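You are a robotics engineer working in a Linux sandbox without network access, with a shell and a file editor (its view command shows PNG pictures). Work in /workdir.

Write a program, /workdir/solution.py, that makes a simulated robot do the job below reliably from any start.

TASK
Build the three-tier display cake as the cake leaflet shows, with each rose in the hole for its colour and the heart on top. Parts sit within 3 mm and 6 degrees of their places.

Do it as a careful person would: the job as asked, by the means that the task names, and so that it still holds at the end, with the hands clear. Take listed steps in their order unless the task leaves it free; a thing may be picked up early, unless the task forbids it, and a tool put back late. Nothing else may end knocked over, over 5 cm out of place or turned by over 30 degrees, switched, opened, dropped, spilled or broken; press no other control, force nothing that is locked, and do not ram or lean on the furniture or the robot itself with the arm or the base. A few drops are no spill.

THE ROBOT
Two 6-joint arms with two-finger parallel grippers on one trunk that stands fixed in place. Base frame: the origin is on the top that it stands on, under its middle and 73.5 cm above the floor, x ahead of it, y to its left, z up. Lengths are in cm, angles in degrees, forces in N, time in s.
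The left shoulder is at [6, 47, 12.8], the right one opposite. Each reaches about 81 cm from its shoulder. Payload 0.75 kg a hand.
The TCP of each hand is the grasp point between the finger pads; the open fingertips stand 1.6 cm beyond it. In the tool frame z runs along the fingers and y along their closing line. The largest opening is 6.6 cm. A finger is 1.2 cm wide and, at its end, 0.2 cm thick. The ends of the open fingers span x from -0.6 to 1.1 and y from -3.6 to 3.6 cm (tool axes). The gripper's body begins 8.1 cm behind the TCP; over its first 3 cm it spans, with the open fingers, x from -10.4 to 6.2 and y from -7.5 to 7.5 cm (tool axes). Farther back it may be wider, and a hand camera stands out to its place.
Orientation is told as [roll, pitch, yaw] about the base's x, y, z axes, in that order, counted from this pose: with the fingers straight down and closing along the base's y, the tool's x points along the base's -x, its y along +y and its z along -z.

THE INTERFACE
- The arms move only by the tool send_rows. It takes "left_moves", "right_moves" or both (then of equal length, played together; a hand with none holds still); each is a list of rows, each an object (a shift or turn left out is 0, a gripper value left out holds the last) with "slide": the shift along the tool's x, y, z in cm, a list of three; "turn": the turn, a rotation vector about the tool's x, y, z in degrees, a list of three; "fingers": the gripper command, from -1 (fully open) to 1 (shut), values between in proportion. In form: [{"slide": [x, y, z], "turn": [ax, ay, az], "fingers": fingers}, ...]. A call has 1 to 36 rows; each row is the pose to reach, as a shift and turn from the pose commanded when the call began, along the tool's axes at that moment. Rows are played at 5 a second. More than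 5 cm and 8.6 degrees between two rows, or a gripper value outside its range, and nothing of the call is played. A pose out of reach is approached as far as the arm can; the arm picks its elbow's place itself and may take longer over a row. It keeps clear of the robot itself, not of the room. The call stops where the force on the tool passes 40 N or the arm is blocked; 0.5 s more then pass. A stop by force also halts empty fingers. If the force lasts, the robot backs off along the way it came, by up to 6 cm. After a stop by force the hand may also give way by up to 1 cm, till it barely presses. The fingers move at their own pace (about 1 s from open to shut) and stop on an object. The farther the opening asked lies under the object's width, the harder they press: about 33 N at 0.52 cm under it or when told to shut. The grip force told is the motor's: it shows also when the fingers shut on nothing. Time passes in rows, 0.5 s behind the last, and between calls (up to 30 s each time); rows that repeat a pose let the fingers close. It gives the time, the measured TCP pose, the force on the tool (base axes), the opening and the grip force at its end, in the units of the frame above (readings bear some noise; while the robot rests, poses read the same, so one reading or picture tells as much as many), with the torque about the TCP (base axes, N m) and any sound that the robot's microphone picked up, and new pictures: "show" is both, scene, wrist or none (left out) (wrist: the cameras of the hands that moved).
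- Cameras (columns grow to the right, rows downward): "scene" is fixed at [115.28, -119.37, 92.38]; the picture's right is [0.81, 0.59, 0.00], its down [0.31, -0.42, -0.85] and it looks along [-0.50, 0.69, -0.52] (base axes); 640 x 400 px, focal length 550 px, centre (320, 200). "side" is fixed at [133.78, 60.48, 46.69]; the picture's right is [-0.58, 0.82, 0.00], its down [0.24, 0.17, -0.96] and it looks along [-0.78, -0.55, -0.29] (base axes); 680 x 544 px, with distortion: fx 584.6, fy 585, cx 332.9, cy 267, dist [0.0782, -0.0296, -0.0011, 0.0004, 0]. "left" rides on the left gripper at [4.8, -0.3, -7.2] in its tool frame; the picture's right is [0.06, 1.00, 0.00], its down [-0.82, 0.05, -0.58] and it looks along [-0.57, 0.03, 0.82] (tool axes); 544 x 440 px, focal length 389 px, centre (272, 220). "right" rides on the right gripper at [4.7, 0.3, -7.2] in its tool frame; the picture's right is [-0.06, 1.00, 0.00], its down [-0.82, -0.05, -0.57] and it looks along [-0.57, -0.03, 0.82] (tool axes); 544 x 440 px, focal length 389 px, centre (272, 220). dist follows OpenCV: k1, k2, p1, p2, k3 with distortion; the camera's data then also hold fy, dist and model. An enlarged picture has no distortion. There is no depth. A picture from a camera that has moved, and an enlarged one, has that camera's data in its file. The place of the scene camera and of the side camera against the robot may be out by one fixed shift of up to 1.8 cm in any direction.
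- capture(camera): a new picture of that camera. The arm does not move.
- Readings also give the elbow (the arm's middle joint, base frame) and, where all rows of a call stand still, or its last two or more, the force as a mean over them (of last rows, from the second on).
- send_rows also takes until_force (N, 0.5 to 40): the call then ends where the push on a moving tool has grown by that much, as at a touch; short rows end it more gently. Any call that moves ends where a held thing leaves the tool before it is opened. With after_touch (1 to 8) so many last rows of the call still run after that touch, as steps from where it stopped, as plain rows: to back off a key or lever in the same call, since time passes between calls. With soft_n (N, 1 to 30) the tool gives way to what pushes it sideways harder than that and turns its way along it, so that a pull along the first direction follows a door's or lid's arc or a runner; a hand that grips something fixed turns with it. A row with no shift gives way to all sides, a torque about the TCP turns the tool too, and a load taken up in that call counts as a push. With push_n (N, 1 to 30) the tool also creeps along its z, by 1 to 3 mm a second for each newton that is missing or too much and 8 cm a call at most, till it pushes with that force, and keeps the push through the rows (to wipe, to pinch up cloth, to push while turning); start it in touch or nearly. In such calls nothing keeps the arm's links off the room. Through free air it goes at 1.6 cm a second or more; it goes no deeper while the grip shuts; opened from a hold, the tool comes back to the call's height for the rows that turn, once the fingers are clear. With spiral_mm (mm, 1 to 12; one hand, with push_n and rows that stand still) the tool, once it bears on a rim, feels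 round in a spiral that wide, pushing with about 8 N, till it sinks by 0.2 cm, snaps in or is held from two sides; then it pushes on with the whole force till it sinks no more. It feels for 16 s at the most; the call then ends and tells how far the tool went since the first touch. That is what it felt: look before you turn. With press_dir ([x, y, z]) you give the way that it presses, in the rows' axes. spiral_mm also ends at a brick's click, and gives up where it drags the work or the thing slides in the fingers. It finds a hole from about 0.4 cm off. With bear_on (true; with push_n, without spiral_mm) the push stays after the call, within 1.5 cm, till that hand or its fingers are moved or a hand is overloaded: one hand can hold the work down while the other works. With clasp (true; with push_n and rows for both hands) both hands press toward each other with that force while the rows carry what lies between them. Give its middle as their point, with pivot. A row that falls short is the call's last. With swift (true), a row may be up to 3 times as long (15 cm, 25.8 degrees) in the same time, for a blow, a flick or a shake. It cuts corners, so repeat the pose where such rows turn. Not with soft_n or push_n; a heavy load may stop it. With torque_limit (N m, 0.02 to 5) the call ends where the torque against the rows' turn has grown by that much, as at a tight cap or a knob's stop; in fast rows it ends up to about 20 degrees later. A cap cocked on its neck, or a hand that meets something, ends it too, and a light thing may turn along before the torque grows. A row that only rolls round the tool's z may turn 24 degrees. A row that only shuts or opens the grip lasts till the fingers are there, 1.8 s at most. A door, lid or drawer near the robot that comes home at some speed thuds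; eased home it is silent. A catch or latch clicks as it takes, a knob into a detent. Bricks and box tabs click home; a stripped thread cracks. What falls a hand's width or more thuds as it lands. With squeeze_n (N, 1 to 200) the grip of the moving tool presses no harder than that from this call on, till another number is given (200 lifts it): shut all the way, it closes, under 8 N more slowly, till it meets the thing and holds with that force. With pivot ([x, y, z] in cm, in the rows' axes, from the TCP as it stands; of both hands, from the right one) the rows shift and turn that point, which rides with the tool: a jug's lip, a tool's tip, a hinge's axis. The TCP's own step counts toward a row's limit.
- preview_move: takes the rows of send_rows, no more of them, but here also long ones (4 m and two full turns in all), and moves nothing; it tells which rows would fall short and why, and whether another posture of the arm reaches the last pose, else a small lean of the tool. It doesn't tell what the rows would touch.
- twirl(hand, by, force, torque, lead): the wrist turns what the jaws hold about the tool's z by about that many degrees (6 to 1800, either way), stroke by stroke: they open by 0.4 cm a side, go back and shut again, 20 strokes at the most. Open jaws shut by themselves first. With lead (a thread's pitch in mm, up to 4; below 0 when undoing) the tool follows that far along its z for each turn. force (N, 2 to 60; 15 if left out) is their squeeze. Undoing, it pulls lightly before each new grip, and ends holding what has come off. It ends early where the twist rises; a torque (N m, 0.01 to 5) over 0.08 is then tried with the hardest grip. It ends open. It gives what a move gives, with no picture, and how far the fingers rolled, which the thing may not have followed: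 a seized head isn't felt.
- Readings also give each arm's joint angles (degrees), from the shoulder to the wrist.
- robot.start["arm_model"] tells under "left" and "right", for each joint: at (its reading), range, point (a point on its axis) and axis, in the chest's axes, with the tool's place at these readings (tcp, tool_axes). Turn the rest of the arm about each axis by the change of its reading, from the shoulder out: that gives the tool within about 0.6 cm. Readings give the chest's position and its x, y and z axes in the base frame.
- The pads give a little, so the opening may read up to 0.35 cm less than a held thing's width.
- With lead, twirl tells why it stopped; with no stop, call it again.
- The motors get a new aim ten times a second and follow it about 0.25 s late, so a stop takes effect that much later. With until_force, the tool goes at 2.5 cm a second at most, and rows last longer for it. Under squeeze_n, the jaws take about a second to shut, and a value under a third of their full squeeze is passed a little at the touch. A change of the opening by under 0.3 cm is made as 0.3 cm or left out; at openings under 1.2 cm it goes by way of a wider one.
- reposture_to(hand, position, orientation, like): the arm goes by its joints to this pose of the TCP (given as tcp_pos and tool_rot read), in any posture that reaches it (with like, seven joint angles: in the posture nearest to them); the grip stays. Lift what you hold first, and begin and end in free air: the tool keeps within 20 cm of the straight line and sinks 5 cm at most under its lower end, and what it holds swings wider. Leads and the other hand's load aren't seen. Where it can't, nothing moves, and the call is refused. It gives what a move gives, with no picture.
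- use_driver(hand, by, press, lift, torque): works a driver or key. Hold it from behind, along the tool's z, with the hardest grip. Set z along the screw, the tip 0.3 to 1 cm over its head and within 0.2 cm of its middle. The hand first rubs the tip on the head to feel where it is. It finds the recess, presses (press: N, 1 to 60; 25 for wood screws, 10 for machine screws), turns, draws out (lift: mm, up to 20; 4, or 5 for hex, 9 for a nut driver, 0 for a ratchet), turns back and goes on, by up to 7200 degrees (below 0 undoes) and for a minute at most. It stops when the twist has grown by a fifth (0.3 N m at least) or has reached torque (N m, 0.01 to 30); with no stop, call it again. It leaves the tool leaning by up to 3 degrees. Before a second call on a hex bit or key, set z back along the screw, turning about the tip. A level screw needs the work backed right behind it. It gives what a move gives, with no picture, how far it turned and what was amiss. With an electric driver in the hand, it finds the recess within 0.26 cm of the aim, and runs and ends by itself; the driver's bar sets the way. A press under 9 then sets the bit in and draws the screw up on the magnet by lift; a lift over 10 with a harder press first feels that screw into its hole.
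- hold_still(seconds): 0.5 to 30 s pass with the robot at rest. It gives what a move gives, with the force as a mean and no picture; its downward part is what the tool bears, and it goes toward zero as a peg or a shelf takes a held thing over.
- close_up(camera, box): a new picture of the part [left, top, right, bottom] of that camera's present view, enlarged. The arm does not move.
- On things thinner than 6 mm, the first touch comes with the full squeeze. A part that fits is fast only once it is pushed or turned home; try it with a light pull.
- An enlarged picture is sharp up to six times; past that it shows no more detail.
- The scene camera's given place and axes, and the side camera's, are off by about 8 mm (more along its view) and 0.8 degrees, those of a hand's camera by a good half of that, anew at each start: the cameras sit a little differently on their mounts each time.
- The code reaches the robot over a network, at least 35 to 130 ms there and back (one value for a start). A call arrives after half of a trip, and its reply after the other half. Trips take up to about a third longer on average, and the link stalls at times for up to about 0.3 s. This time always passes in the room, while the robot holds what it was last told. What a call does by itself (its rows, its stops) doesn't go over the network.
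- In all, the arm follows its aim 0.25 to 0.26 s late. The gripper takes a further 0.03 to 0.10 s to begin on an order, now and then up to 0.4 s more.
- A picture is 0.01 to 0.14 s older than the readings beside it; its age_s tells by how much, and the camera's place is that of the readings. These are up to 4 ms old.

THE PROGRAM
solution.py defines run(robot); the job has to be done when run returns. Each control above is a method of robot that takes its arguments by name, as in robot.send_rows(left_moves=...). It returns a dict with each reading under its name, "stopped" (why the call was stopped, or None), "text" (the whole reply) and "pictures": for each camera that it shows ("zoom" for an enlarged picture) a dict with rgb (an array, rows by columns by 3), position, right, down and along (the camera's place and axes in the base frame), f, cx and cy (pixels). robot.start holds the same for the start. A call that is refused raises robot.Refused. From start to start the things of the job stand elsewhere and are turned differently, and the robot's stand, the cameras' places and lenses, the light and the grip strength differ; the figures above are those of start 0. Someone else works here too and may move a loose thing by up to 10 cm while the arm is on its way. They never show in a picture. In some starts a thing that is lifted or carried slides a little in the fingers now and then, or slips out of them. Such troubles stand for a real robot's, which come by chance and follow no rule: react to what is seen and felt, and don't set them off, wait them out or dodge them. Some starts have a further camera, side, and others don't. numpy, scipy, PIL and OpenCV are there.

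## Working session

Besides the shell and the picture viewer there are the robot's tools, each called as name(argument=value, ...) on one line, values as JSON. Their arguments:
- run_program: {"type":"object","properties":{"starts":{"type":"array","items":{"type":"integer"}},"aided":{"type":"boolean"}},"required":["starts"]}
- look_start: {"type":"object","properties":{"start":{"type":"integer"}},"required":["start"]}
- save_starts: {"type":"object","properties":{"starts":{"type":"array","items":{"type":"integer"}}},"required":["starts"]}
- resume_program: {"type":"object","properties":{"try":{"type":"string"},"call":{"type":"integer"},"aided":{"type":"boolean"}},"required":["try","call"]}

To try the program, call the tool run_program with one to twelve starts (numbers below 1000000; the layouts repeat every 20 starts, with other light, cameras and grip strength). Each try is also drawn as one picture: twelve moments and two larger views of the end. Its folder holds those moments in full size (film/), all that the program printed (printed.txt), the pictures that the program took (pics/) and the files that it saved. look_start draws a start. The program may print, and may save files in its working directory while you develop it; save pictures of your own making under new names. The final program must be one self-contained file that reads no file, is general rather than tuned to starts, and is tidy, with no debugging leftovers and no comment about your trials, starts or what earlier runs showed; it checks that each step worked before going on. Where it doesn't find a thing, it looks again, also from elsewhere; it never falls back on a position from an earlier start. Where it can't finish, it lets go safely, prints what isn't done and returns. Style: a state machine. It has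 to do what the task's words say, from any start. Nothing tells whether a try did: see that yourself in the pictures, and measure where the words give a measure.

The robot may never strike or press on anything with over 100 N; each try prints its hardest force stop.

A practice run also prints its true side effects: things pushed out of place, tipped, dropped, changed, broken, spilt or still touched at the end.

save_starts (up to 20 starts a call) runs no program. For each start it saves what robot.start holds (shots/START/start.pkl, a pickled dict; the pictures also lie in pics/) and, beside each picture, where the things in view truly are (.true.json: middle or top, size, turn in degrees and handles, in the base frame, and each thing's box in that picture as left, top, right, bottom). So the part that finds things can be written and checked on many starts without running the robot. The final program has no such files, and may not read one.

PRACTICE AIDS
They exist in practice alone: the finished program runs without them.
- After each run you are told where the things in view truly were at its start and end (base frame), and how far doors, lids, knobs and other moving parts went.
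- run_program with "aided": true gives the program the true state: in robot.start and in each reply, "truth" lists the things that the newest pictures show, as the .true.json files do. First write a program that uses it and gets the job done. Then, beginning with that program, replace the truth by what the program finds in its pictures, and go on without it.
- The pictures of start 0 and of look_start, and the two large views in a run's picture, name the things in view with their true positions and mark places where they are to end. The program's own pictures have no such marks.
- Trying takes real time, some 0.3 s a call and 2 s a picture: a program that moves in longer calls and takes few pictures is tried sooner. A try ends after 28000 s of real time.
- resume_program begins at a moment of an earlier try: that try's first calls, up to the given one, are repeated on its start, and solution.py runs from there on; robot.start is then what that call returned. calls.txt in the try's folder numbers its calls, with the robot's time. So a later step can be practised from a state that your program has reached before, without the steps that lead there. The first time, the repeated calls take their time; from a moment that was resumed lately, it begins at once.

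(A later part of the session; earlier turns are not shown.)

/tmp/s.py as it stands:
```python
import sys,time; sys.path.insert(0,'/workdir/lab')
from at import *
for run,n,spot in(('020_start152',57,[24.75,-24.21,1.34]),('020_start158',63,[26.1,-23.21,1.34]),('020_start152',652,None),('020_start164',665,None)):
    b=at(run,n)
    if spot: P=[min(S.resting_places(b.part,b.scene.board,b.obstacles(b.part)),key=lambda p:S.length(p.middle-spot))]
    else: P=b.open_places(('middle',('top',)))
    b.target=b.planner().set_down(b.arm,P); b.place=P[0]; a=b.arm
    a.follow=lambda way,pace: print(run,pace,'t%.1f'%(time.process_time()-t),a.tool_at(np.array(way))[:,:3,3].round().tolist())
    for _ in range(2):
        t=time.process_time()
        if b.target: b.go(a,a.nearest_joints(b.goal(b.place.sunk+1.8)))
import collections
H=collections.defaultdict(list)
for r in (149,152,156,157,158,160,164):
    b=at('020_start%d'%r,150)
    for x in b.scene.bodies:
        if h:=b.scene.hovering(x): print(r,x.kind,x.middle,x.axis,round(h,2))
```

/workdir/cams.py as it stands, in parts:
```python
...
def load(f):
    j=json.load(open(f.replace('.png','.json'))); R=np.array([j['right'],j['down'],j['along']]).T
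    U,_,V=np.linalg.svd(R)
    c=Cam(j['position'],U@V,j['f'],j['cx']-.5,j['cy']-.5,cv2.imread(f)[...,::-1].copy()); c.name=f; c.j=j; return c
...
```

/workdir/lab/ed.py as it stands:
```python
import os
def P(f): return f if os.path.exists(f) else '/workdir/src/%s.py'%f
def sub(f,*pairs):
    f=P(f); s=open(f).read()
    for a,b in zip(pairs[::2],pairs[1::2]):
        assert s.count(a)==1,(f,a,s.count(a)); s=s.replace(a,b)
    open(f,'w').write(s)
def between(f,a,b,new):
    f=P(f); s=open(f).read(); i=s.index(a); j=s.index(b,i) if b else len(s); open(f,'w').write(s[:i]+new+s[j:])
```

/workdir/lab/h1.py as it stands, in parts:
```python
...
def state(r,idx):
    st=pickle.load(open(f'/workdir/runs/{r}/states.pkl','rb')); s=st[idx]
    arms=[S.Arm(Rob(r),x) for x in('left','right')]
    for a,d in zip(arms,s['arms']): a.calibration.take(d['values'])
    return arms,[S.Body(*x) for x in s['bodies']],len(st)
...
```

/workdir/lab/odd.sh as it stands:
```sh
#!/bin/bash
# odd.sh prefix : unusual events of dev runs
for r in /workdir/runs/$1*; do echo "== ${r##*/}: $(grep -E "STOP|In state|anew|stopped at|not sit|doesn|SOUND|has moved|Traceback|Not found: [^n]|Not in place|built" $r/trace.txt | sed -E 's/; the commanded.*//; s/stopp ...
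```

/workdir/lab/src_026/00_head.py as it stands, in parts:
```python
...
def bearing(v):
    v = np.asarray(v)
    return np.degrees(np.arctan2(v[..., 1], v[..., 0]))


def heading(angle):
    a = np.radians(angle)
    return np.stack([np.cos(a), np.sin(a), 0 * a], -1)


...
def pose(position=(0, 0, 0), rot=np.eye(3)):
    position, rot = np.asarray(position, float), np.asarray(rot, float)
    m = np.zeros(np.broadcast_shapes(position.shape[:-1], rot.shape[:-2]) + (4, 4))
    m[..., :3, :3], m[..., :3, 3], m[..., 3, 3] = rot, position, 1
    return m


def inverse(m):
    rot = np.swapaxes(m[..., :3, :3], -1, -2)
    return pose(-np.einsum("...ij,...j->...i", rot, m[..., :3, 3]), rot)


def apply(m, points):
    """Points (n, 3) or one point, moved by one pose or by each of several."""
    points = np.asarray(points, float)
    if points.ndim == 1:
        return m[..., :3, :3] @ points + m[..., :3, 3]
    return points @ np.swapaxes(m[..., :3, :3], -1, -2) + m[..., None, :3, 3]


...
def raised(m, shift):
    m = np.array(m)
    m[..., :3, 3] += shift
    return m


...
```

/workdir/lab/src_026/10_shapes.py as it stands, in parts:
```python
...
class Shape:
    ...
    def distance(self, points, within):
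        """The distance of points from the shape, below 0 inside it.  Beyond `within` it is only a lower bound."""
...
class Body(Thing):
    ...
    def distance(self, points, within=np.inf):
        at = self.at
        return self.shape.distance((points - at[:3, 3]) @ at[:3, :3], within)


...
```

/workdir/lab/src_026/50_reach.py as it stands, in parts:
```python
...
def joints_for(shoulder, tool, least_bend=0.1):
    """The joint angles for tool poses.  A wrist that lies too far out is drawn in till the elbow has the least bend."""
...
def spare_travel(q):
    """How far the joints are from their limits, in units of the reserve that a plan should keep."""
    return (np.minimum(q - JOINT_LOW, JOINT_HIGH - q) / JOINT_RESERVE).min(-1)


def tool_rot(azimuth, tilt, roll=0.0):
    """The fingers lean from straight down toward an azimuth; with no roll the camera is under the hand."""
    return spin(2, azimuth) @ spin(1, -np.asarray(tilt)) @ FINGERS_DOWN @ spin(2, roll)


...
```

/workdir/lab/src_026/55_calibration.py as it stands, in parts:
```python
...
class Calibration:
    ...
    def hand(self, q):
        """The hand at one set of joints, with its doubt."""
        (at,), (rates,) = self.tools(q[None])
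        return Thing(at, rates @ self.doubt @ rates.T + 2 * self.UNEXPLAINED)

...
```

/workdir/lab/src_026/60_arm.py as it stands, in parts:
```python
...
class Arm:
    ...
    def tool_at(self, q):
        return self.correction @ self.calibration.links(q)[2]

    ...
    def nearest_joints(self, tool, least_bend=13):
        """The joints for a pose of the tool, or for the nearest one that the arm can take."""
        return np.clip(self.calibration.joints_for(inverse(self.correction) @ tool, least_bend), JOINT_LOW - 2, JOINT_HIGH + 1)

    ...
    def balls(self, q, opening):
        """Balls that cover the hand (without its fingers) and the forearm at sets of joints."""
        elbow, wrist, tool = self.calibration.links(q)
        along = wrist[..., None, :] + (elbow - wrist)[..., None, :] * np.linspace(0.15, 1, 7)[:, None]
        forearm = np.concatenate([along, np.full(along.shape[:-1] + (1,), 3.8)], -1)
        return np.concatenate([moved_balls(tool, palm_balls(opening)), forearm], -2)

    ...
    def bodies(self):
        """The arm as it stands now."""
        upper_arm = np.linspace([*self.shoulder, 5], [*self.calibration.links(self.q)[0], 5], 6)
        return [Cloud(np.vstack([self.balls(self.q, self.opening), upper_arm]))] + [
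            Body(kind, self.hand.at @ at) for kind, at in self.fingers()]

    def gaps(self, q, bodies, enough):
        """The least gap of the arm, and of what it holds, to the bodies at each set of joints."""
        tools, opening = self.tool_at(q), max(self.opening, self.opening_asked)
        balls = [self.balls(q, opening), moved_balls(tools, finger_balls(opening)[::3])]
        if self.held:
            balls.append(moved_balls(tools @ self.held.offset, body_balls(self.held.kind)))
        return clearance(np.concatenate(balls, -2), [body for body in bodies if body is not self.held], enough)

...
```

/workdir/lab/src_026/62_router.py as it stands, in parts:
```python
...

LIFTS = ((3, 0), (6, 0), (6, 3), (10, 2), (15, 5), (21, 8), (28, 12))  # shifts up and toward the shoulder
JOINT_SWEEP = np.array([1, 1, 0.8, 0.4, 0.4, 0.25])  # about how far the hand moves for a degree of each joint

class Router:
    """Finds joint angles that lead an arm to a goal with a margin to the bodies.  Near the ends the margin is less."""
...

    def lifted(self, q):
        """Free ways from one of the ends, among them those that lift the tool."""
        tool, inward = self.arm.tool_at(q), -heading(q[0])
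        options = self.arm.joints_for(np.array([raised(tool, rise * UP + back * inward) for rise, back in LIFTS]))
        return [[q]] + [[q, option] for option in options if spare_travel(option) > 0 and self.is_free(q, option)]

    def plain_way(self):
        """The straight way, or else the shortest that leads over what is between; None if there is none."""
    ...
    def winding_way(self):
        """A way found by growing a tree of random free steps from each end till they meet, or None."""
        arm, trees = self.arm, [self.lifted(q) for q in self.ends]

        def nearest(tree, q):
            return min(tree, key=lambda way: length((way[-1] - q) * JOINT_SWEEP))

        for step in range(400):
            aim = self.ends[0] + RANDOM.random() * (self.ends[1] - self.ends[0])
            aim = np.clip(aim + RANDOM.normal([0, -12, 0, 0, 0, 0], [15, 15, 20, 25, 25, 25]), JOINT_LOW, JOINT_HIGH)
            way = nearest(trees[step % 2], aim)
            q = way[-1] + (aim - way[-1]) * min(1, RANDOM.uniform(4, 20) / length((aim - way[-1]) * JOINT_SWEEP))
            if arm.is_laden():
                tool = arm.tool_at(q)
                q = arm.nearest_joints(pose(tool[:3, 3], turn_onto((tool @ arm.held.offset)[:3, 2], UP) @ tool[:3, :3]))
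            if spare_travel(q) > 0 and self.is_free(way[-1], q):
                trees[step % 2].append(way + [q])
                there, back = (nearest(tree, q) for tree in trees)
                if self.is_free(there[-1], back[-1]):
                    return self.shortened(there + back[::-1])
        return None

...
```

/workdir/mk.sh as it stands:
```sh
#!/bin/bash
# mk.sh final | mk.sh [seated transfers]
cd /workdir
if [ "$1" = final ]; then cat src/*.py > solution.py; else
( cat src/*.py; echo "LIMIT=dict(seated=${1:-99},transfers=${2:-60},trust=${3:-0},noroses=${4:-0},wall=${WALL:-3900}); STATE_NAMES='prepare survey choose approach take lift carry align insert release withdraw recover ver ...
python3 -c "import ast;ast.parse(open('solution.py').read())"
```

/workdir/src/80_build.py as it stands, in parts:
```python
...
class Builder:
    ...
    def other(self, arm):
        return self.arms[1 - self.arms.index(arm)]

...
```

```bash
cd /workdir/lab && sed -n '/^def state/,/^[a-zA-Z]/p' h1.py | head -14; cat > k7.py <<'E'
from p2 import *
run='/workdir/runs/032_start359'; ST=pickle.load(open(run+'/states.pkl','rb')); i=[s['n'] for s in ST].index(79)
arms,B,n=state(run,i); arm,oth=arms[1],arms[0]
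q=arm.joints_for(S.pose([34,-54,28],S.tool_rot(-10,0))); print(arm.q,q,arm.hand.middle,arm.opening,arm.opening_asked,oth.hand.middle)
O=B+[S.Table]+oth.bodies()
print([(b.kind,round(float(arm.gaps(arm.q[None],[b],3)[0]),2)) for b in O if arm.gaps(arm.q[None],[b],3)[0]<2.9])
for m in(2.5,1.4,.6):
    R=S.Router(arm,q,O,m); print(m,R.end_gaps,len(R.lifted(arm.q)),R.plain_way() is not None,[R.winding_way() is not None for _ in range(3)])
tool=arm.tool_at(arm.q)
for rise,back in S.LIFTS: o=arm.joints_for(S.raised(tool,rise*S.UP-back*S.heading(arm.q[0]))); print(rise,back,o,S.spare_travel(o),arm.gaps(np.linspace(arm.q,o,8),O,3))
E
python3 k7.py; grep -B12 -m1 "RESUME 79" ../runs/032_start359/trace.txt | sed -E 's/ cpu[0-9]+//; s/look (\[[0-9, ]*\]).*\| (to|in hand)/\1 \2/; s/  */ /g' | tail -5 | cut -c1-150;  grep -m1 approach ../runs/032_start359/trace.txt
```

```text
def state(r,idx):
    st=pickle.load(open(f'/workdir/runs/{r}/states.pkl','rb')); s=st[idx]
    arms=[S.Arm(Rob(r),x) for x in('left','right')]
    for a,d in zip(arms,s['arms']): a.calibration.take(d['values'])
    return arms,[S.Body(*x) for x in s['bodies']],len(st)
if __name__=='__main__':
 [73, 74] to target [ 0.02 -0.01 -0.04] tilt 1.3
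[74 t134] release
[75 t137] withdraw
 [77, 78] to place [ 0.26 0.2 -0.12] tilt 2.7
[79 t142] choose RESUME 79
[44 t76 cpu35] approach red [ 47.33 -42.42   1.83] axis [ 0.01 -0.01 -1.  ] tool z [-0.46  0.43 -0.78] y [0.68 0.73 0.  ] -> [ 24.12 -34.98   1.09] safety 0.65 w 2.6Traceback (most recent call last):
  File "/workdir/lab/k7.py", line 3, in <module>
    arms,B,n=state(run,i); arm,oth=arms[1],arms[0]
             ~~~~~^^^^^^^
  File "/workdir/lab/h1.py", line 4, in state
    st=pickle.load(open(f'/workdir/runs/{r}/states.pkl','rb')); s=st[idx]
                   ~~~~^^^^^^^^^^^^^^^^^^^^^^^^^^^^^^^^^^^^^^
FileNotFoundError: [Errno 2] No such file or directory: '/workdir/runs//workdir/runs/032_start359/states.pkl'
```

```bash
cd /workdir/lab && sed -i "s|arms,B,n=state(run,i); arm,oth=arms\[1\],arms\[0\]|arms,B,n=state('032_start359',i); arm,oth=arms[1],arms[0]; L=pickle.load(open(run+'/log.pkl','rb'))\nfor a,d in zip(arms,ST[i]['arms']): a.__dict__.update(d['attrs']); a.note(L[79])|" k7.py && python3 k7.py; grep -n "JOINT_LOW =\|JOINT_LOW,.*=" ../src/50_reach.py; grep -n -A6 "^def spare_travel" ../src/50_reach.py
```

```text
[ 83.19   0.57 151.   -56.06  69.82 150.17] [-14.19 -12.62  93.81  -1.93  99.66  -6.3 ] [ 22.91 -34.17   5.05] 4.56 4.6 [33.9  54.03 28.21]
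[('leaflet', 1.56), ('table', 0.57)]
2.5 [0.57 2.5 ] 1 False [False, False, False]
1.4 [0.57 1.4 ] 1 False [False, False, False]
0.6 [0.57 0.6 ] 1 False [False, False, False]
3 0 [ 83.21  -6.58 149.52 -53.77  75.01 142.91] 1.5483418877423163 [0.57 0.6  0.63 0.64 0.64 0.58 0.39 0.21]
6 0 [ 83.23 -12.73 147.26 -52.25  80.29 136.2 ] 1.7735642721436478 [ 0.57  0.69  0.73  0.34 -0.05 -0.42 -0.78 -0.93]
6 3 [ 83.14 -18.86 152.67 -52.2   80.7  135.6 ] 1.232707255603961 [ 0.57  0.31  0.   -0.35 -0.74 -1.18 -1.64 -2.14]
10 2 [ 83.2  -23.56 146.59 -51.23  87.69 127.32] 1.841244845882116 [ 0.57  0.65  0.17 -0.47 -0.47 -0.29 -0.67 -0.12]
15 5 [ 83.14 -36.14 144.02 -51.66  97.49 115.75] 2.0983822597368205 [ 0.57  0.43 -0.63 -0.4  -0.48  0.3   0.47  2.32]
21 8 [ 83.06 -45.6  136.95 -54.45 107.81 102.53] 2.5313234430665665 [ 0.57 -0.08 -1.36 -1.24 -0.07  1.62  3.    3.  ]
28 12 [ 82.86 -52.07 125.76 -60.45 117.67  86.68] 0.8884527383096099 [ 0.57 -0.7  -1.58 -0.45  0.75  3.    3.    3.  ]
6:JOINT_LOW, JOINT_HIGH = np.array([-130, -90, 24, -170, 7, -170]), np.array([130, 69.5, 165, 170, 123, 170])
36:def spare_travel(q):
37-    """How far the joints are from their limits, in units of the reserve that a plan should keep."""
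38-    return (np.minimum(q - JOINT_LOW, JOINT_HIGH - q) / JOINT_RESERVE).min(-1)
39-
40-
41-def tool_rot(azimuth, tilt, roll=0.0):
42-    """The fingers lean from straight down toward an azimuth; with no roll the camera is under the hand."""
```

```bash
cd /workdir/lab && python3 - <<'E'
from ed import *
sub('62_router',
"LIFTS = ((3, 0), (6, 0), (6, 3), (10, 2), (15, 5), (21, 8), (28, 12))  # shifts up and toward the shoulder",
"LIFTS = ((3, 0, 0), (6, 0, 0), (6, 3, 0), (10, 2, 0), (15, 5, 0), (21, 8, 0), (28, 12, 0))  # up, toward the shoulder, sideways",
"    def lifted(self, q):","    def lifted(self, q, lifts=LIFTS):",
"""        tool, inward = self.arm.tool_at(q), -heading(q[0])
        options = self.arm.joints_for(np.array([raised(tool, rise * UP + back * inward) for rise, back in LIFTS]))""",
"""        tool, shifts = self.arm.tool_at(q), np.dot(lifts, [UP, -heading(q[0]), heading(q[0] + 90)])
        options = self.arm.joints_for(np.array([raised(tool, shift) for shift in shifts]))""",
"""        arm, trees = self.arm, [self.lifted(q) for q in self.ends]""",
"""        lifts = [*LIFTS, *RANDOM.uniform([2, -8, -8], [16, 8, 8], (30, 3))]
        arm, trees = self.arm, [self.lifted(q, lifts) for q in self.ends]""")
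E
sed -i '$d' k7.py; time python3 k7.py
```

```text
[ 83.19   0.57 151.   -56.06  69.82 150.17] [-14.19 -12.62  93.81  -1.93  99.66  -6.3 ] [ 22.91 -34.17   5.05] 4.56 4.6 [33.9  54.03 28.21]
[('leaflet', 1.56), ('table', 0.57)]
2.5 [0.57 2.5 ] 1 False [False, False, False]
1.4 [0.57 1.4 ] 1 False [False, False, False]
0.6 [0.57 0.6 ] 1 False [False, False, False]
real	0m8.882s
user	0m8.567s
sys	0m0.065s
```

```bash
cd /workdir/lab && cat >> k7.py <<'E'
R=S.Router(arm,q,O,.6); lifts=S.RANDOM.uniform([2,-8,-8],[16,8,8],(200,3)); ok=[l for l in lifts if len(R.lifted(arm.q,[l]))>1]; print(len(ok),np.array(ok)[:8])
leaf=[b for b in B if b.kind=='leaflet'][0]; bl=arm.balls(arm.q,4.6); d=leaf.distance(bl[:,:3],9)-bl[:,3]; print(leaf.at[:3,3],S.bearing(leaf.at[:3,0]),bl[d.argmin()],S.apply(S.inverse(tool),bl[d.argmin(),:3]),tool[:3,:3].T)
E
python3 k7.py | tail -14
```

```text
2.5 [0.57 2.5 ] 1 False [False, False, False]
1.4 [0.57 1.4 ] 1 False [False, False, False]
0.6 [0.57 0.6 ] 1 False [False, False, False]
8 [[ 4.31 -2.15  5.56]
 [ 2.98 -3.55  2.85]
 [ 2.7  -1.6   5.04]
 [ 3.86 -4.24  5.03]
 [ 4.64 -2.63  3.99]
 [ 8.78 -2.01  6.53]
 [ 6.78 -2.23  4.5 ]
 [ 2.67 -4.92  7.48]]
[27.44 -2.62  0.  ] 4.257208342290815 [ 19.3  -25.26  11.22   1.9 ] [-0.7  6.  -9.7] [[-0.5   0.29 -0.82]
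 [ 0.49  0.87  0.  ]
 [ 0.71 -0.4  -0.58]]
```

```bash
cd /workdir/lab && grep -c "no free way" ../runs/0[23][0-9]_*/trace.txt | grep -v ":0" ; sed -n '/^class Table/,/^def /p' ../src/*.py | head -16; cp src_026/62_router.py /tmp/r0.py; python3 - <<'E'
from ed import *
import shutil; shutil.copy('/workdir/lab/src_026/62_router.py','/workdir/src/62_router.py')
sub('62_router',
"""            way = nearest(trees[step % 2], aim)
""",
"""            way = nearest(trees[step % 2], aim)
            if step % 4 < 2:  # out of a tight spot the hand has to move without turning
                aim = arm.nearest_joints(raised(arm.tool_at(way[-1]), RANDOM.normal(3 * UP, 4)))
""")
E
sed -i '/^R=S.Router(arm,q,O,.6); lifts/,$d' k7.py; sed -i 's/range(3)/range(8)/' k7.py; time python3 k7.py | tail -3
```

```text
../runs/020_start152/trace.txt:4
../runs/020_start158/trace.txt:2
../runs/020_start164/trace.txt:1
../runs/032_start359/trace.txt:3
class Table:
    """The table top with the arms' bases on it, as something to keep clear of."""

    kind, middle, radius = "table", np.zeros(3), np.inf

    @staticmethod
    def distance(points, within=np.inf):
        out = np.hypot(points[..., 0] - SHOULDERS["left"][0], np.abs(points[..., 1]) - SHOULDERS["left"][1])
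        return np.minimum(points[..., 2], np.maximum(out - 11, points[..., 2] - 18))


def clearance(balls, bodies, enough=3.0):
2.5 [0.57 2.5 ] 1 False [False, False, False, False, False, False, False, False]
1.4 [0.57 1.4 ] 1 False [False, False, False, False, False, False, False, False]
0.6 [0.57 0.6 ] 1 False [False, False, False, False, False, False, False, False]
real	0m21.054s
user	0m20.979s
sys	0m0.047s
```

```bash
cd /workdir/lab && python3 - <<'E'
from ed import *
sub('62_router',
"""            if step % 4 < 2:  # out of a tight spot the hand has to move without turning
""",
"""            if step % 4 < 2:  # out of a tight spot the hand has to climb without turning
                way = max(trees[step % 2], key=lambda other: arm.tool_at(other[-1])[2, 3] + RANDOM.normal(0, 3))
""")
E
time python3 k7.py | tail -3
```

```text
2.5 [0.57 2.5 ] 1 False [False, False, False, False, False, False, False, False]
1.4 [0.57 1.4 ] 1 False [True, False, True, False, False, False, True, False]
0.6 [0.57 0.6 ] 1 False [True, True, True, True, True, True, True, True]
real	0m25.633s
user	0m25.128s
sys	0m0.072s
```

```bash
cd /workdir/lab && python3 - <<'E'
from ed import *
sub('62_router',
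"way = max(trees[step % 2], key=lambda other: arm.tool_at(other[-1])[2, 3] + RANDOM.normal(0, 3))",
"way = min(trees[step % 2], key=lambda other: abs(arm.tool_at(other[-1])[2, 3] - RANDOM.normal(FREE_HEIGHT, 3)))",
"for step in range(400):","for step in range(600):",
"JOINT_SWEEP = np","FREE_HEIGHT = 35  # over all that is on the table\nJOINT_SWEEP = np")
E
time python3 k7.py | tail -3; sed -n '/def winding_way/,/def shortened/p' ../src/62_router.py | head -16; cd ..; WALL=4800 ./mk.sh 99 40 0 0
```

```text
2.5 [0.57 2.5 ] 1 False [False, False, False, False, False, False, False, False]
1.4 [0.57 1.4 ] 1 False [True, False, True, True, True, True, True, True]
0.6 [0.57 0.6 ] 1 False [True, True, True, True, True, True, True, True]
    def winding_way(self):
        """A way found by growing a tree of random free steps from each end till they meet, or None."""
        arm, trees = self.arm, [self.lifted(q) for q in self.ends]

        def nearest(tree, q):
            return min(tree, key=lambda way: length((way[-1] - q) * JOINT_SWEEP))

        for step in range(600):
            aim = self.ends[0] + RANDOM.random() * (self.ends[1] - self.ends[0])
            aim = np.clip(aim + RANDOM.normal([0, -12, 0, 0, 0, 0], [15, 15, 20, 25, 25, 25]), JOINT_LOW, JOINT_HIGH)
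            way = nearest(trees[step % 2], aim)
            if step % 4 < 2:  # out of a tight spot the hand has to climb without turning
                way = min(trees[step % 2], key=lambda other: abs(arm.tool_at(other[-1])[2, 3] - RANDOM.normal(FREE_HEIGHT, 3)))
                aim = arm.nearest_joints(raised(arm.tool_at(way[-1]), RANDOM.normal(3 * UP, 4)))
            q = way[-1] + (aim - way[-1]) * min(1, RANDOM.uniform(4, 20) / length((aim - way[-1]) * JOINT_SWEEP))
            if arm.is_laden():
real	0m35.619s
user	0m35.346s
sys	0m0.076s
```

run_program(starts=[364,365,366,367,368,369,370,371], aided=true)

```text
start 364: the program ran to its end; ended at 1021 s after 718 calls; force stops 0; side effects: none; picture: runs/033_start364/film.png
truly, at the start (base frame, cm): bottom tier middle [42.5, -2.5, 4.1], turned 90.0 degrees; pillar middle [45.6, -24.7, 4.5], turned -108.0 degrees; pillar middle [49.8, -21.6, 4.5], turned 36.0 degrees; pillar middle [40.4, -25.0, 4.0], turned 139.0 degrees; pillar middle [32.6, -39.6, 4.5], turned 4.0 degrees; pillar middle [59.4, -8.9, 4.5], turned -15.0 degrees; red rose middle [30.1, -31.0, 1.8], turned -65.0 degrees; red rose middle [61.8, -16.5, 3.0], turned -39.0 degrees; middle tier middle [38.5, 17.5, 4.9], turned 90.0 degrees; red rose middle [61.3, 20.1, 3.0], turned -34.0 degrees; pink rose middle [47.5, -17.2, 3.0], turned 79.0 degrees; pink rose middle [61.6, -38.2, 3.0], turned -7.0 degrees; pillar middle [51.5, -31.5, 4.5], turned -139.0 degrees; pink rose middle [52.2, 12.2, 3.0], turned -171.0 degrees; yellow rose middle [33.4, -18.5, 3.0], turned 61.0 degrees; yellow rose middle [45.3, -32.0, 2.2], turned 60.0 degrees
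truly, at the end (base frame, cm): bottom tier middle [42.5, -2.5, 4.1], turned 90.0 degrees; pillar middle [44.9, -6.5, 8.5], turned -116.0 degrees; pillar middle [38.0, -2.5, 8.5], turned 19.0 degrees; pillar middle [44.1, -5.0, 17.6], turned -174.0 degrees; pillar middle [44.0, 0.0, 17.6], turned 141.0 degrees; pillar middle [39.7, -2.5, 17.6], turned 2.0 degrees; red rose middle [34.9, -2.5, 7.2], turned 176.0 degrees; red rose middle [46.3, -9.0, 7.2], turned -9.0 degrees; middle tier middle [42.6, -2.5, 14.7], turned -150.0 degrees; red rose middle [46.3, 4.1, 7.2], turned -102.0 degrees; pink rose middle [38.7, -9.0, 7.2], turned 83.0 degrees; pink rose middle [50.1, -2.4, 7.2], turned 67.0 degrees; pillar middle [44.8, 1.5, 8.5], turned -112.0 degrees; pink rose middle [38.7, 4.1, 7.2], turned -169.0 degrees; yellow rose middle [40.4, -6.4, 16.3], turned 59.0 degrees; yellow rose middle [47.0, -2.5, 16.3], turned 157.0 degrees
seated 18 visits {'survey': 1, 'approach': 20, 'recover': 0} calls 718 cpu 188 MB 386

start 365: the program ran to its end; ended at 1061 s after 763 calls; force stops 0; side effects: none; picture: runs/033_start365/film.png
truly, at the start (base frame, cm): bottom tier middle [42.5, -2.5, 4.1], turned 90.0 degrees; pillar middle [62.8, -35.9, 4.5], turned 164.0 degrees; pillar middle [41.3, -39.7, 4.5], turned -15.0 degrees; pillar middle [63.7, -16.6, 4.5], turned -125.0 degrees; pillar middle [38.2, -17.5, 4.5], turned -33.0 degrees; pillar middle [61.4, -12.2, 4.5], turned 149.0 degrees; red rose middle [45.5, -19.7, 3.0], turned 84.0 degrees; red rose middle [51.4, -28.6, 2.3], turned -114.0 degrees; middle tier middle [38.4, 29.4, 4.9], turned 91.0 degrees; red rose middle [62.9, 31.3, 3.0], turned 60.0 degrees; pink rose middle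 [33.3, -18.5, 3.0], turned 121.0 degrees; pink rose middle [64.2, -23.4, 1.7], turned -149.0 degrees; pillar middle [51.4, -16.4, 4.5], turned 139.0 degrees; pink rose middle [56.1, 10.8, 3.0], turned 158.0 degrees; yellow rose middle [37.1, -41.2, 1.8], turned 101.0 degrees; yellow rose middle [30.4, -27.8, 1.8], turned 43.0 degrees
truly, at the end (base frame, cm): bottom tier middle [42.5, -2.5, 4.1], turned 90.0 degrees; pillar middle [44.0, 0.0, 17.6], turned -119.0 degrees; pillar middle [44.0, -5.0, 17.6], turned -36.0 degrees; pillar middle [39.7, -2.5, 17.6], turned -102.0 degrees; pillar middle [44.9, 1.5, 8.5], turned -37.0 degrees; pillar middle [44.9, -6.5, 8.5], turned 150.0 degrees; red rose middle [46.4, -9.0, 7.2], turned 162.0 degrees; red rose middle [35.0, -2.5, 7.2], turned -7.0 degrees; middle tier middle [42.6, -2.5, 14.7], turned 90.0 degrees; red rose middle [46.3, 4.1, 7.2], turned 26.0 degrees; pink rose middle [50.1, -2.5, 7.2], turned 142.0 degrees; pink rose middle [38.7, -9.1, 7.2], turned -122.0 degrees; pillar middle [38.0, -2.5, 8.5], turned 122.0 degrees; pink rose middle [38.8, 4.1, 7.2], turned 123.0 degrees; yellow rose middle [40.4, -6.3, 16.3], turned 131.0 degrees; yellow rose middle [47.0, -2.5, 16.3], turned -75.0 degrees
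seated 18 visits {'survey': 4, 'approach': 19, 'recover': 0} calls 763 cpu 191 MB 463

start 366: the program ran to its end; ended at 938 s after 683 calls; force stops 0; side effects: none; picture: runs/033_start366/film.png
truly, at the start (base frame, cm): bottom tier middle [42.5, -2.5, 4.1], turned 90.0 degrees; pillar middle [40.3, -39.7, 4.5], turned -98.0 degrees; pillar middle [45.7, -38.4, 4.5], turned -129.0 degrees; pillar middle [36.0, -24.0, 4.7], turned -27.0 degrees; pillar middle [31.4, -39.4, 4.5], turned 166.0 degrees; pillar middle [32.3, -34.7, 4.5], turned -160.0 degrees; red rose middle [63.2, -14.3, 3.0], turned 55.0 degrees; red rose middle [45.5, -24.3, 2.3], turned -86.0 degrees; middle tier middle [38.5, 17.5, 4.9], turned 90.0 degrees; red rose middle [54.6, 13.6, 3.0], turned 134.0 degrees; pink rose middle [30.5, -28.9, 1.8], turned -98.0 degrees; pink rose middle [41.8, -30.0, 3.4], turned 133.0 degrees; pillar middle [58.3, 0.8, 4.5], turned 24.0 degrees; pink rose middle [61.1, 7.5, 3.0], turned -80.0 degrees; yellow rose middle [39.2, -18.5, 3.0], turned 37.0 degrees; yellow rose middle [42.1, -24.1, 3.4], turned -95.0 degrees
truly, at the end (base frame, cm): bottom tier middle [42.5, -2.5, 4.1], turned 90.0 degrees; pillar middle [39.7, -2.5, 17.6], turned -153.0 degrees; pillar middle [44.8, -6.5, 8.5], turned -30.0 degrees; pillar middle [38.0, -2.5, 8.5], turned 61.0 degrees; pillar middle [44.9, 1.5, 8.5], turned 168.0 degrees; pillar middle [44.0, -5.1, 17.6], turned -161.0 degrees; red rose middle [46.3, 4.0, 7.2], turned 127.0 degrees; red rose middle [46.3, -9.0, 7.2], turned -109.0 degrees; middle tier middle [42.6, -2.5, 14.7], turned 90.0 degrees; red rose middle [34.9, -2.5, 7.2], turned 169.0 degrees; pink rose middle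 [50.1, -2.5, 7.2], turned -44.0 degrees; pink rose middle [38.7, -9.1, 7.2], turned 121.0 degrees; pillar middle [44.0, 0.0, 17.6], turned -5.0 degrees; pink rose middle [38.7, 4.0, 7.2], turned -107.0 degrees; yellow rose middle [47.0, -2.6, 16.3], turned -20.0 degrees; yellow rose middle [40.4, -6.3, 16.3], turned -65.0 degrees
seated 18 visits {'survey': 1, 'approach': 20, 'recover': 0} calls 683 cpu 174 MB 388

start 367: the program ran to its end; ended at 991 s after 750 calls; force stops 0; side effects: none; picture: runs/033_start367/film.png
truly, at the start (base frame, cm): bottom tier middle [42.9, -2.2, 4.1], turned 90.0 degrees; pillar middle [59.1, -8.1, 4.5], turned -129.0 degrees; pillar middle [63.8, -36.0, 4.5], turned -123.0 degrees; pillar middle [53.2, -19.5, 4.5], turned 162.0 degrees; pillar middle [33.6, -21.0, 4.5], turned -74.0 degrees; pillar middle [47.7, -38.2, 4.5], turned 64.0 degrees; red rose middle [30.4, -37.9, 1.8], turned 159.0 degrees; red rose middle [62.0, -41.0, 1.8], turned -73.0 degrees; middle tier middle [38.9, 17.8, 4.9], turned 90.0 degrees; red rose middle [63.7, 31.3, 3.0], turned 30.0 degrees; pink rose middle [52.7, -37.3, 3.0], turned 58.0 degrees; pink rose middle [63.3, -1.1, 3.0], turned 162.0 degrees; pillar middle [58.2, -18.4, 4.5], turned 60.0 degrees; pink rose middle [56.2, -0.2, 3.0], turned 1.0 degrees; yellow rose middle [42.4, -29.6, 3.5], turned -168.0 degrees; yellow rose middle [63.8, -23.8, 3.0], turned -130.0 degrees
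truly, at the end (base frame, cm): bottom tier middle [42.9, -2.2, 4.1], turned 90.0 degrees; pillar middle [38.3, -2.1, 8.5], turned -102.0 degrees; pillar middle [44.4, -4.7, 17.6], turned -67.0 degrees; pillar middle [45.3, 1.8, 8.5], turned -152.0 degrees; pillar middle [40.1, -2.1, 17.6], turned -68.0 degrees; pillar middle [44.5, 0.3, 17.6], turned 36.0 degrees; red rose middle [35.3, -2.1, 7.2], turned 126.0 degrees; red rose middle [46.6, -8.7, 7.2], turned -11.0 degrees; middle tier middle [43.0, -2.1, 14.7], turned 90.0 degrees; red rose middle [46.8, 4.4, 7.2], turned -11.0 degrees; pink rose middle [39.0, -8.8, 7.2], turned 162.0 degrees; pink rose middle [39.1, 4.4, 7.2], turned 133.0 degrees; pillar middle [45.2, -6.1, 8.5], turned 81.0 degrees; pink rose middle [50.5, -2.2, 7.2], turned -4.0 degrees; yellow rose middle [47.4, -2.2, 16.3], turned 157.0 degrees; yellow rose middle [40.7, -5.9, 16.3], turned -74.0 degrees
seated 18 visits {'survey': 1, 'approach': 18, 'recover': 0} calls 750 cpu 181 MB 407

start 368: the program ran to its end; ended at 1063 s after 767 calls; force stops 0; side effects: none; picture: runs/033_start368/film.png
truly, at the start (base frame, cm): bottom tier middle [47.4, -5.1, 4.1], turned 32.0 degrees; pillar middle [60.1, -40.1, 4.5], turned 121.0 degrees; pillar middle [63.2, -22.3, 4.5], turned -167.0 degrees; pillar middle [40.4, -22.8, 4.0], turned -73.0 degrees; pillar middle [31.6, -24.1, 4.5], turned 18.0 degrees; pillar middle [53.1, -22.8, 4.5], turned 117.0 degrees; red rose middle [49.7, -41.1, 1.8], turned 10.0 degrees; red rose middle [42.9, -40.2, 3.0], turned -164.0 degrees; middle tier middle [38.5, 17.5, 4.9], turned 90.0 degrees; red rose middle [45.1, 27.8, 3.0], turned 145.0 degrees; pink rose middle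 [57.5, -25.5, 3.0], turned 164.0 degrees; pink rose middle [30.1, -28.7, 1.8], turned 164.0 degrees; pillar middle [36.3, -39.6, 4.5], turned -63.0 degrees; pink rose middle [53.4, 34.0, 3.0], turned 109.0 degrees; yellow rose middle [60.3, -31.8, 3.0], turned -96.0 degrees; yellow rose middle [64.8, -13.3, 1.8], turned -86.0 degrees
truly, at the end (base frame, cm): bottom tier middle [47.4, -5.1, 4.1], turned 32.0 degrees; pillar middle [52.0, -4.9, 8.5], turned 175.0 degrees; pillar middle [50.4, -4.9, 17.6], turned -147.0 degrees; pillar middle [45.0, -1.2, 8.5], turned -68.0 degrees; pillar middle [46.2, -7.7, 17.6], turned -27.0 degrees; pillar middle [45.3, -9.2, 8.5], turned 141.0 degrees; red rose middle [55.0, -4.8, 7.2], turned -57.0 degrees; red rose middle [43.8, -11.8, 7.2], turned -137.0 degrees; middle tier middle [47.5, -5.1, 14.7], turned 152.0 degrees; red rose middle [43.4, 1.3, 7.2], turned 150.0 degrees; pink rose middle [51.5, -11.5, 7.2], turned -144.0 degrees; pink rose middle [39.8, -5.4, 7.2], turned 142.0 degrees; pillar middle [45.9, -2.7, 17.6], turned 32.0 degrees; pink rose middle [51.0, 1.6, 7.2], turned 126.0 degrees; yellow rose middle [49.8, -8.7, 16.3], turned -63.0 degrees; yellow rose middle [43.1, -5.3, 16.3], turned -108.0 degrees
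seated 18 visits {'survey': 1, 'approach': 18, 'recover': 0} calls 767 cpu 174 MB 405

start 369: the program ran to its end; ended at 990 s after 736 calls; force stops 0; side effects: none; picture: runs/033_start369/film.png
truly, at the start (base frame, cm): bottom tier middle [42.5, 2.5, 4.1], turned 90.0 degrees; pillar middle [32.2, -22.9, 4.5], turned -6.0 degrees; pillar middle [40.4, -19.7, 4.0], turned -101.0 degrees; pillar middle [32.7, -16.2, 4.5], turned -172.0 degrees; pillar middle [42.0, -35.3, 4.5], turned -88.0 degrees; pillar middle [31.9, -10.8, 4.5], turned -136.0 degrees; red rose middle [63.0, -11.1, 3.0], turned 20.0 degrees; red rose middle [59.8, -35.3, 3.0], turned 8.0 degrees; middle tier middle [40.7, 23.4, 4.9], turned 47.0 degrees; red rose middle [57.1, 19.6, 3.0], turned -136.0 degrees; pink rose middle [33.9, -35.1, 3.0], turned -137.0 degrees; pink rose middle [47.6, -35.4, 3.0], turned -130.0 degrees; pillar middle [51.1, -22.4, 4.5], turned -4.0 degrees; pink rose middle [61.3, 7.3, 3.0], turned 16.0 degrees; yellow rose middle [56.9, 10.3, 3.0], turned -95.0 degrees; yellow rose middle [62.2, -25.3, 3.0], turned 140.0 degrees
truly, at the end (base frame, cm): bottom tier middle [42.5, 2.5, 4.1], turned 90.0 degrees; pillar middle [43.9, 0.0, 17.6], turned -2.0 degrees; pillar middle [43.9, 5.0, 17.6], turned -67.0 degrees; pillar middle [44.8, -1.5, 8.5], turned 124.0 degrees; pillar middle [44.8, 6.5, 8.5], turned 39.0 degrees; pillar middle [39.5, 2.5, 17.6], turned -149.0 degrees; red rose middle [34.9, 2.5, 7.2], turned 52.0 degrees; red rose middle [46.3, -4.1, 7.2], turned 65.0 degrees; middle tier middle [42.4, 2.5, 14.7], turned 90.0 degrees; red rose middle [46.3, 9.0, 7.2], turned 125.0 degrees; pink rose middle [38.7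, -4.1, 7.2], turned -111.0 degrees; pink rose middle [50.1, 2.5, 7.2], turned -75.0 degrees; pillar middle [37.9, 2.5, 8.5], turned 96.0 degrees; pink rose middle [38.7, 9.1, 7.2], turned -2.0 degrees; yellow rose middle [46.8, 2.5, 16.3], turned -74.0 degrees; yellow rose middle [40.3, -1.3, 16.3], turned 165.0 degrees
seated 18 visits {'survey': 1, 'approach': 18, 'recover': 0} calls 736 cpu 175 MB 399

start 370: the program ran to its end; ended at 1339 s after 902 calls; force stops 0; side effects: none; picture: runs/033_start370/film.png
truly, at the start (base frame, cm): bottom tier middle [53.4, 0.2, 4.1], turned -17.0 degrees; pillar middle [33.5, -21.7, 1.4], turned -89.0 degrees; pillar middle [30.2, -31.0, 1.0], turned -93.0 degrees; pillar middle [42.8, -41.7, 1.0], turned -179.0 degrees; pillar middle [50.8, -36.1, 3.3], turned 0.0 degrees; pillar middle [51.4, -17.4, 3.3], turned -16.0 degrees; red rose middle [66.7, -23.7, 3.0], turned -101.0 degrees; red rose middle [56.8, -32.5, 2.3], turned 77.0 degrees; middle tier middle [43.5, 22.5, 4.9], turned 90.0 degrees; red rose middle [44.0, 41.1, 1.8], turned 74.0 degrees; pink rose middle [50.2, -21.9, 2.3], turned -61.0 degrees; pink rose middle [66.6, -28.7, 3.0], turned 172.0 degrees; pillar middle [65.3, -17.2, 4.5], turned -138.0 degrees; pink rose middle [44.8, 36.2, 3.0], turned -70.0 degrees; yellow rose middle [69.8, -9.4, 1.8], turned 148.0 degrees; yellow rose middle [39.8, -11.8, 3.0], turned -98.0 degrees
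truly, at the end (base frame, cm): bottom tier middle [53.4, 0.2, 4.1], turned -17.0 degrees; pillar middle [49.0, -0.9, 8.5], turned -167.0 degrees; pillar middle [50.7, -0.5, 17.6], turned 134.0 degrees; pillar middle [54.3, 2.9, 17.6], turned -22.0 degrees; pillar middle [56.6, -3.2, 8.5], turned 19.0 degrees; pillar middle [55.5, -2.0, 17.6], turned 57.0 degrees; red rose middle [46.0, -1.6, 7.2], turned -65.0 degrees; red rose middle [58.5, -5.3, 7.2], turned -45.0 degrees; middle tier middle [53.5, 0.2, 14.7], turned 103.0 degrees; red rose middle [55.7, 7.5, 7.2], turned 69.0 degrees; pink rose middle [51.2, -7.1, 7.2], turned 10.0 degrees; pink rose middle [48.3, 5.7, 7.2], turned 142.0 degrees; pillar middle [54.8, 4.6, 8.5], turned -93.0 degrees; pink rose middle [60.8, 1.9, 7.2], turned 57.0 degrees; yellow rose middle [52.3, -4.0, 16.3], turned -173.0 degrees; yellow rose middle [50.5, 3.4, 16.3], turned 67.0 degrees
seated 18 visits {'survey': 1, 'approach': 23, 'recover': 2} calls 902 cpu 225 MB 391

start 371: the program ran to its end; ended at 1283 s after 958 calls; force stops 0; side effects: none; picture: runs/033_start371/film.png
truly, at the start (base frame, cm): bottom tier middle [42.5, -2.5, 4.1], turned 90.0 degrees; pillar middle [39.1, -15.8, 4.5], turned -112.0 degrees; pillar middle [47.8, -39.8, 4.5], turned -106.0 degrees; pillar middle [62.9, -23.9, 4.5], turned 47.0 degrees; pillar middle [41.0, -39.6, 2.8], turned 177.0 degrees; pillar middle [40.9, -18.4, 2.2], turned -78.0 degrees; red rose middle [58.4, -10.8, 3.0], turned -100.0 degrees; red rose middle [30.3, -36.8, 1.8], turned -19.0 degrees; middle tier middle [37.4, 17.8, 4.9], turned 95.0 degrees; red rose middle [49.9, 11.9, 3.0], turned 13.0 degrees; pink rose middle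 [46.5, -18.9, 3.0], turned 148.0 degrees; pink rose middle [59.6, -33.6, 3.0], turned 156.0 degrees; pillar middle [61.6, -6.4, 4.5], turned -51.0 degrees; pink rose middle [57.7, 20.7, 3.0], turned 28.0 degrees; yellow rose middle [57.9, -41.2, 1.8], turned 158.0 degrees; yellow rose middle [64.7, -11.0, 1.8], turned 27.0 degrees
truly, at the end (base frame, cm): bottom tier middle [42.5, -2.5, 4.1], turned 90.0 degrees; pillar middle [44.8, -6.5, 8.5], turned -106.0 degrees; pillar middle [37.9, -2.5, 8.5], turned 28.0 degrees; pillar middle [44.8, 1.5, 8.5], turned 91.0 degrees; pillar middle [43.9, 0.0, 17.6], turned -17.0 degrees; pillar middle [43.9, -5.1, 17.6], turned 129.0 degrees; red rose middle [35.0, -2.5, 7.2], turned -116.0 degrees; red rose middle [46.3, -9.1, 7.2], turned -33.0 degrees; middle tier middle [42.5, -2.5, 14.7], turned -150.0 degrees; red rose middle [46.4, 4.2, 7.2], turned -153.0 degrees; pink rose middle [38.8, -9.0, 7.2], turned 125.0 degrees; pink rose middle [50.2, -2.5, 7.2], turned -92.0 degrees; pillar middle [39.6, -2.5, 17.6], turned -28.0 degrees; pink rose middle [38.7, 4.1, 7.2], turned 4.0 degrees; yellow rose middle [40.3, -6.3, 16.3], turned -142.0 degrees; yellow rose middle [46.8, -2.5, 16.3], turned 56.0 degrees
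seated 18 visits {'survey': 2, 'approach': 24, 'recover': 1} calls 958 cpu 231 MB 394
```

```bash
cd /workdir && lab/odd.sh 033 420
```

```text
== 033_start364: cake is built.|
== 033_start365: Not found: pillar, pillar|Not found: pillar|pillar lost.|Not found: pillar|cake is built.|
== 033_start366: cake is built.|
== 033_start367: cake is built.|
== 033_start368: cake is built.|
== 033_start369: red rose doesn't go in.|cake is built.|
== 033_start370: In state align: something holds the right hand up|In state align: something holds the left hand up|cake is built.|
== 033_start371: pillar doesn't go in.|STOP 543 (right hand): the held thing left the tool|pillar lost.|yellow rose does not sit in its place.|cake is built.|
```

```bash
cd /workdir && ./mk.sh final && wc solution.py && python3 -m pyflakes solution.py; grep -n -i -E "truth|debug|open\(|pickle|start [0-9]|trial" solution.py | head -20; ls src; ls runs | tail -12
```

```text
  6065  18777 570431 solution.py
876:        trials = []
880:            trials.append((agreement(outlines), len(trials), body))
881:        return max(trials)[2]
1431:        view, told, trials = self.zoom(USUAL_BOARD[:3, 3], 42), self.camera.at, []
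1437:            trials.append((agreement(outlines), len(trials), view.at, board.at))
1438:            if trials[-1][0] > 0.5:
1440:        fit, _, view.at, self.board.at = max(trials)
1495:        trials = [(max(merit() + 0.15, 0.4), -1, body.at, body.doubt)]
1502:            trials.append((merit(), len(trials), body.at, body.doubt))
1503:        body.at, body.doubt = max(trials)[2:]
00_head.py
10_shapes.py
20_kit.py
25_net.py
30_views.py
40_search.py
50_reach.py
55_calibration.py
60_arm.py
62_router.py
65_scene.py
70_plan.py
80_build.py
99_weights.py
032_start360
032_start361
032_start362
032_start363
033_start364
033_start365
033_start366
033_start367
033_start368
033_start369
033_start370
033_start371
python3.13: No module named pyflakes
```

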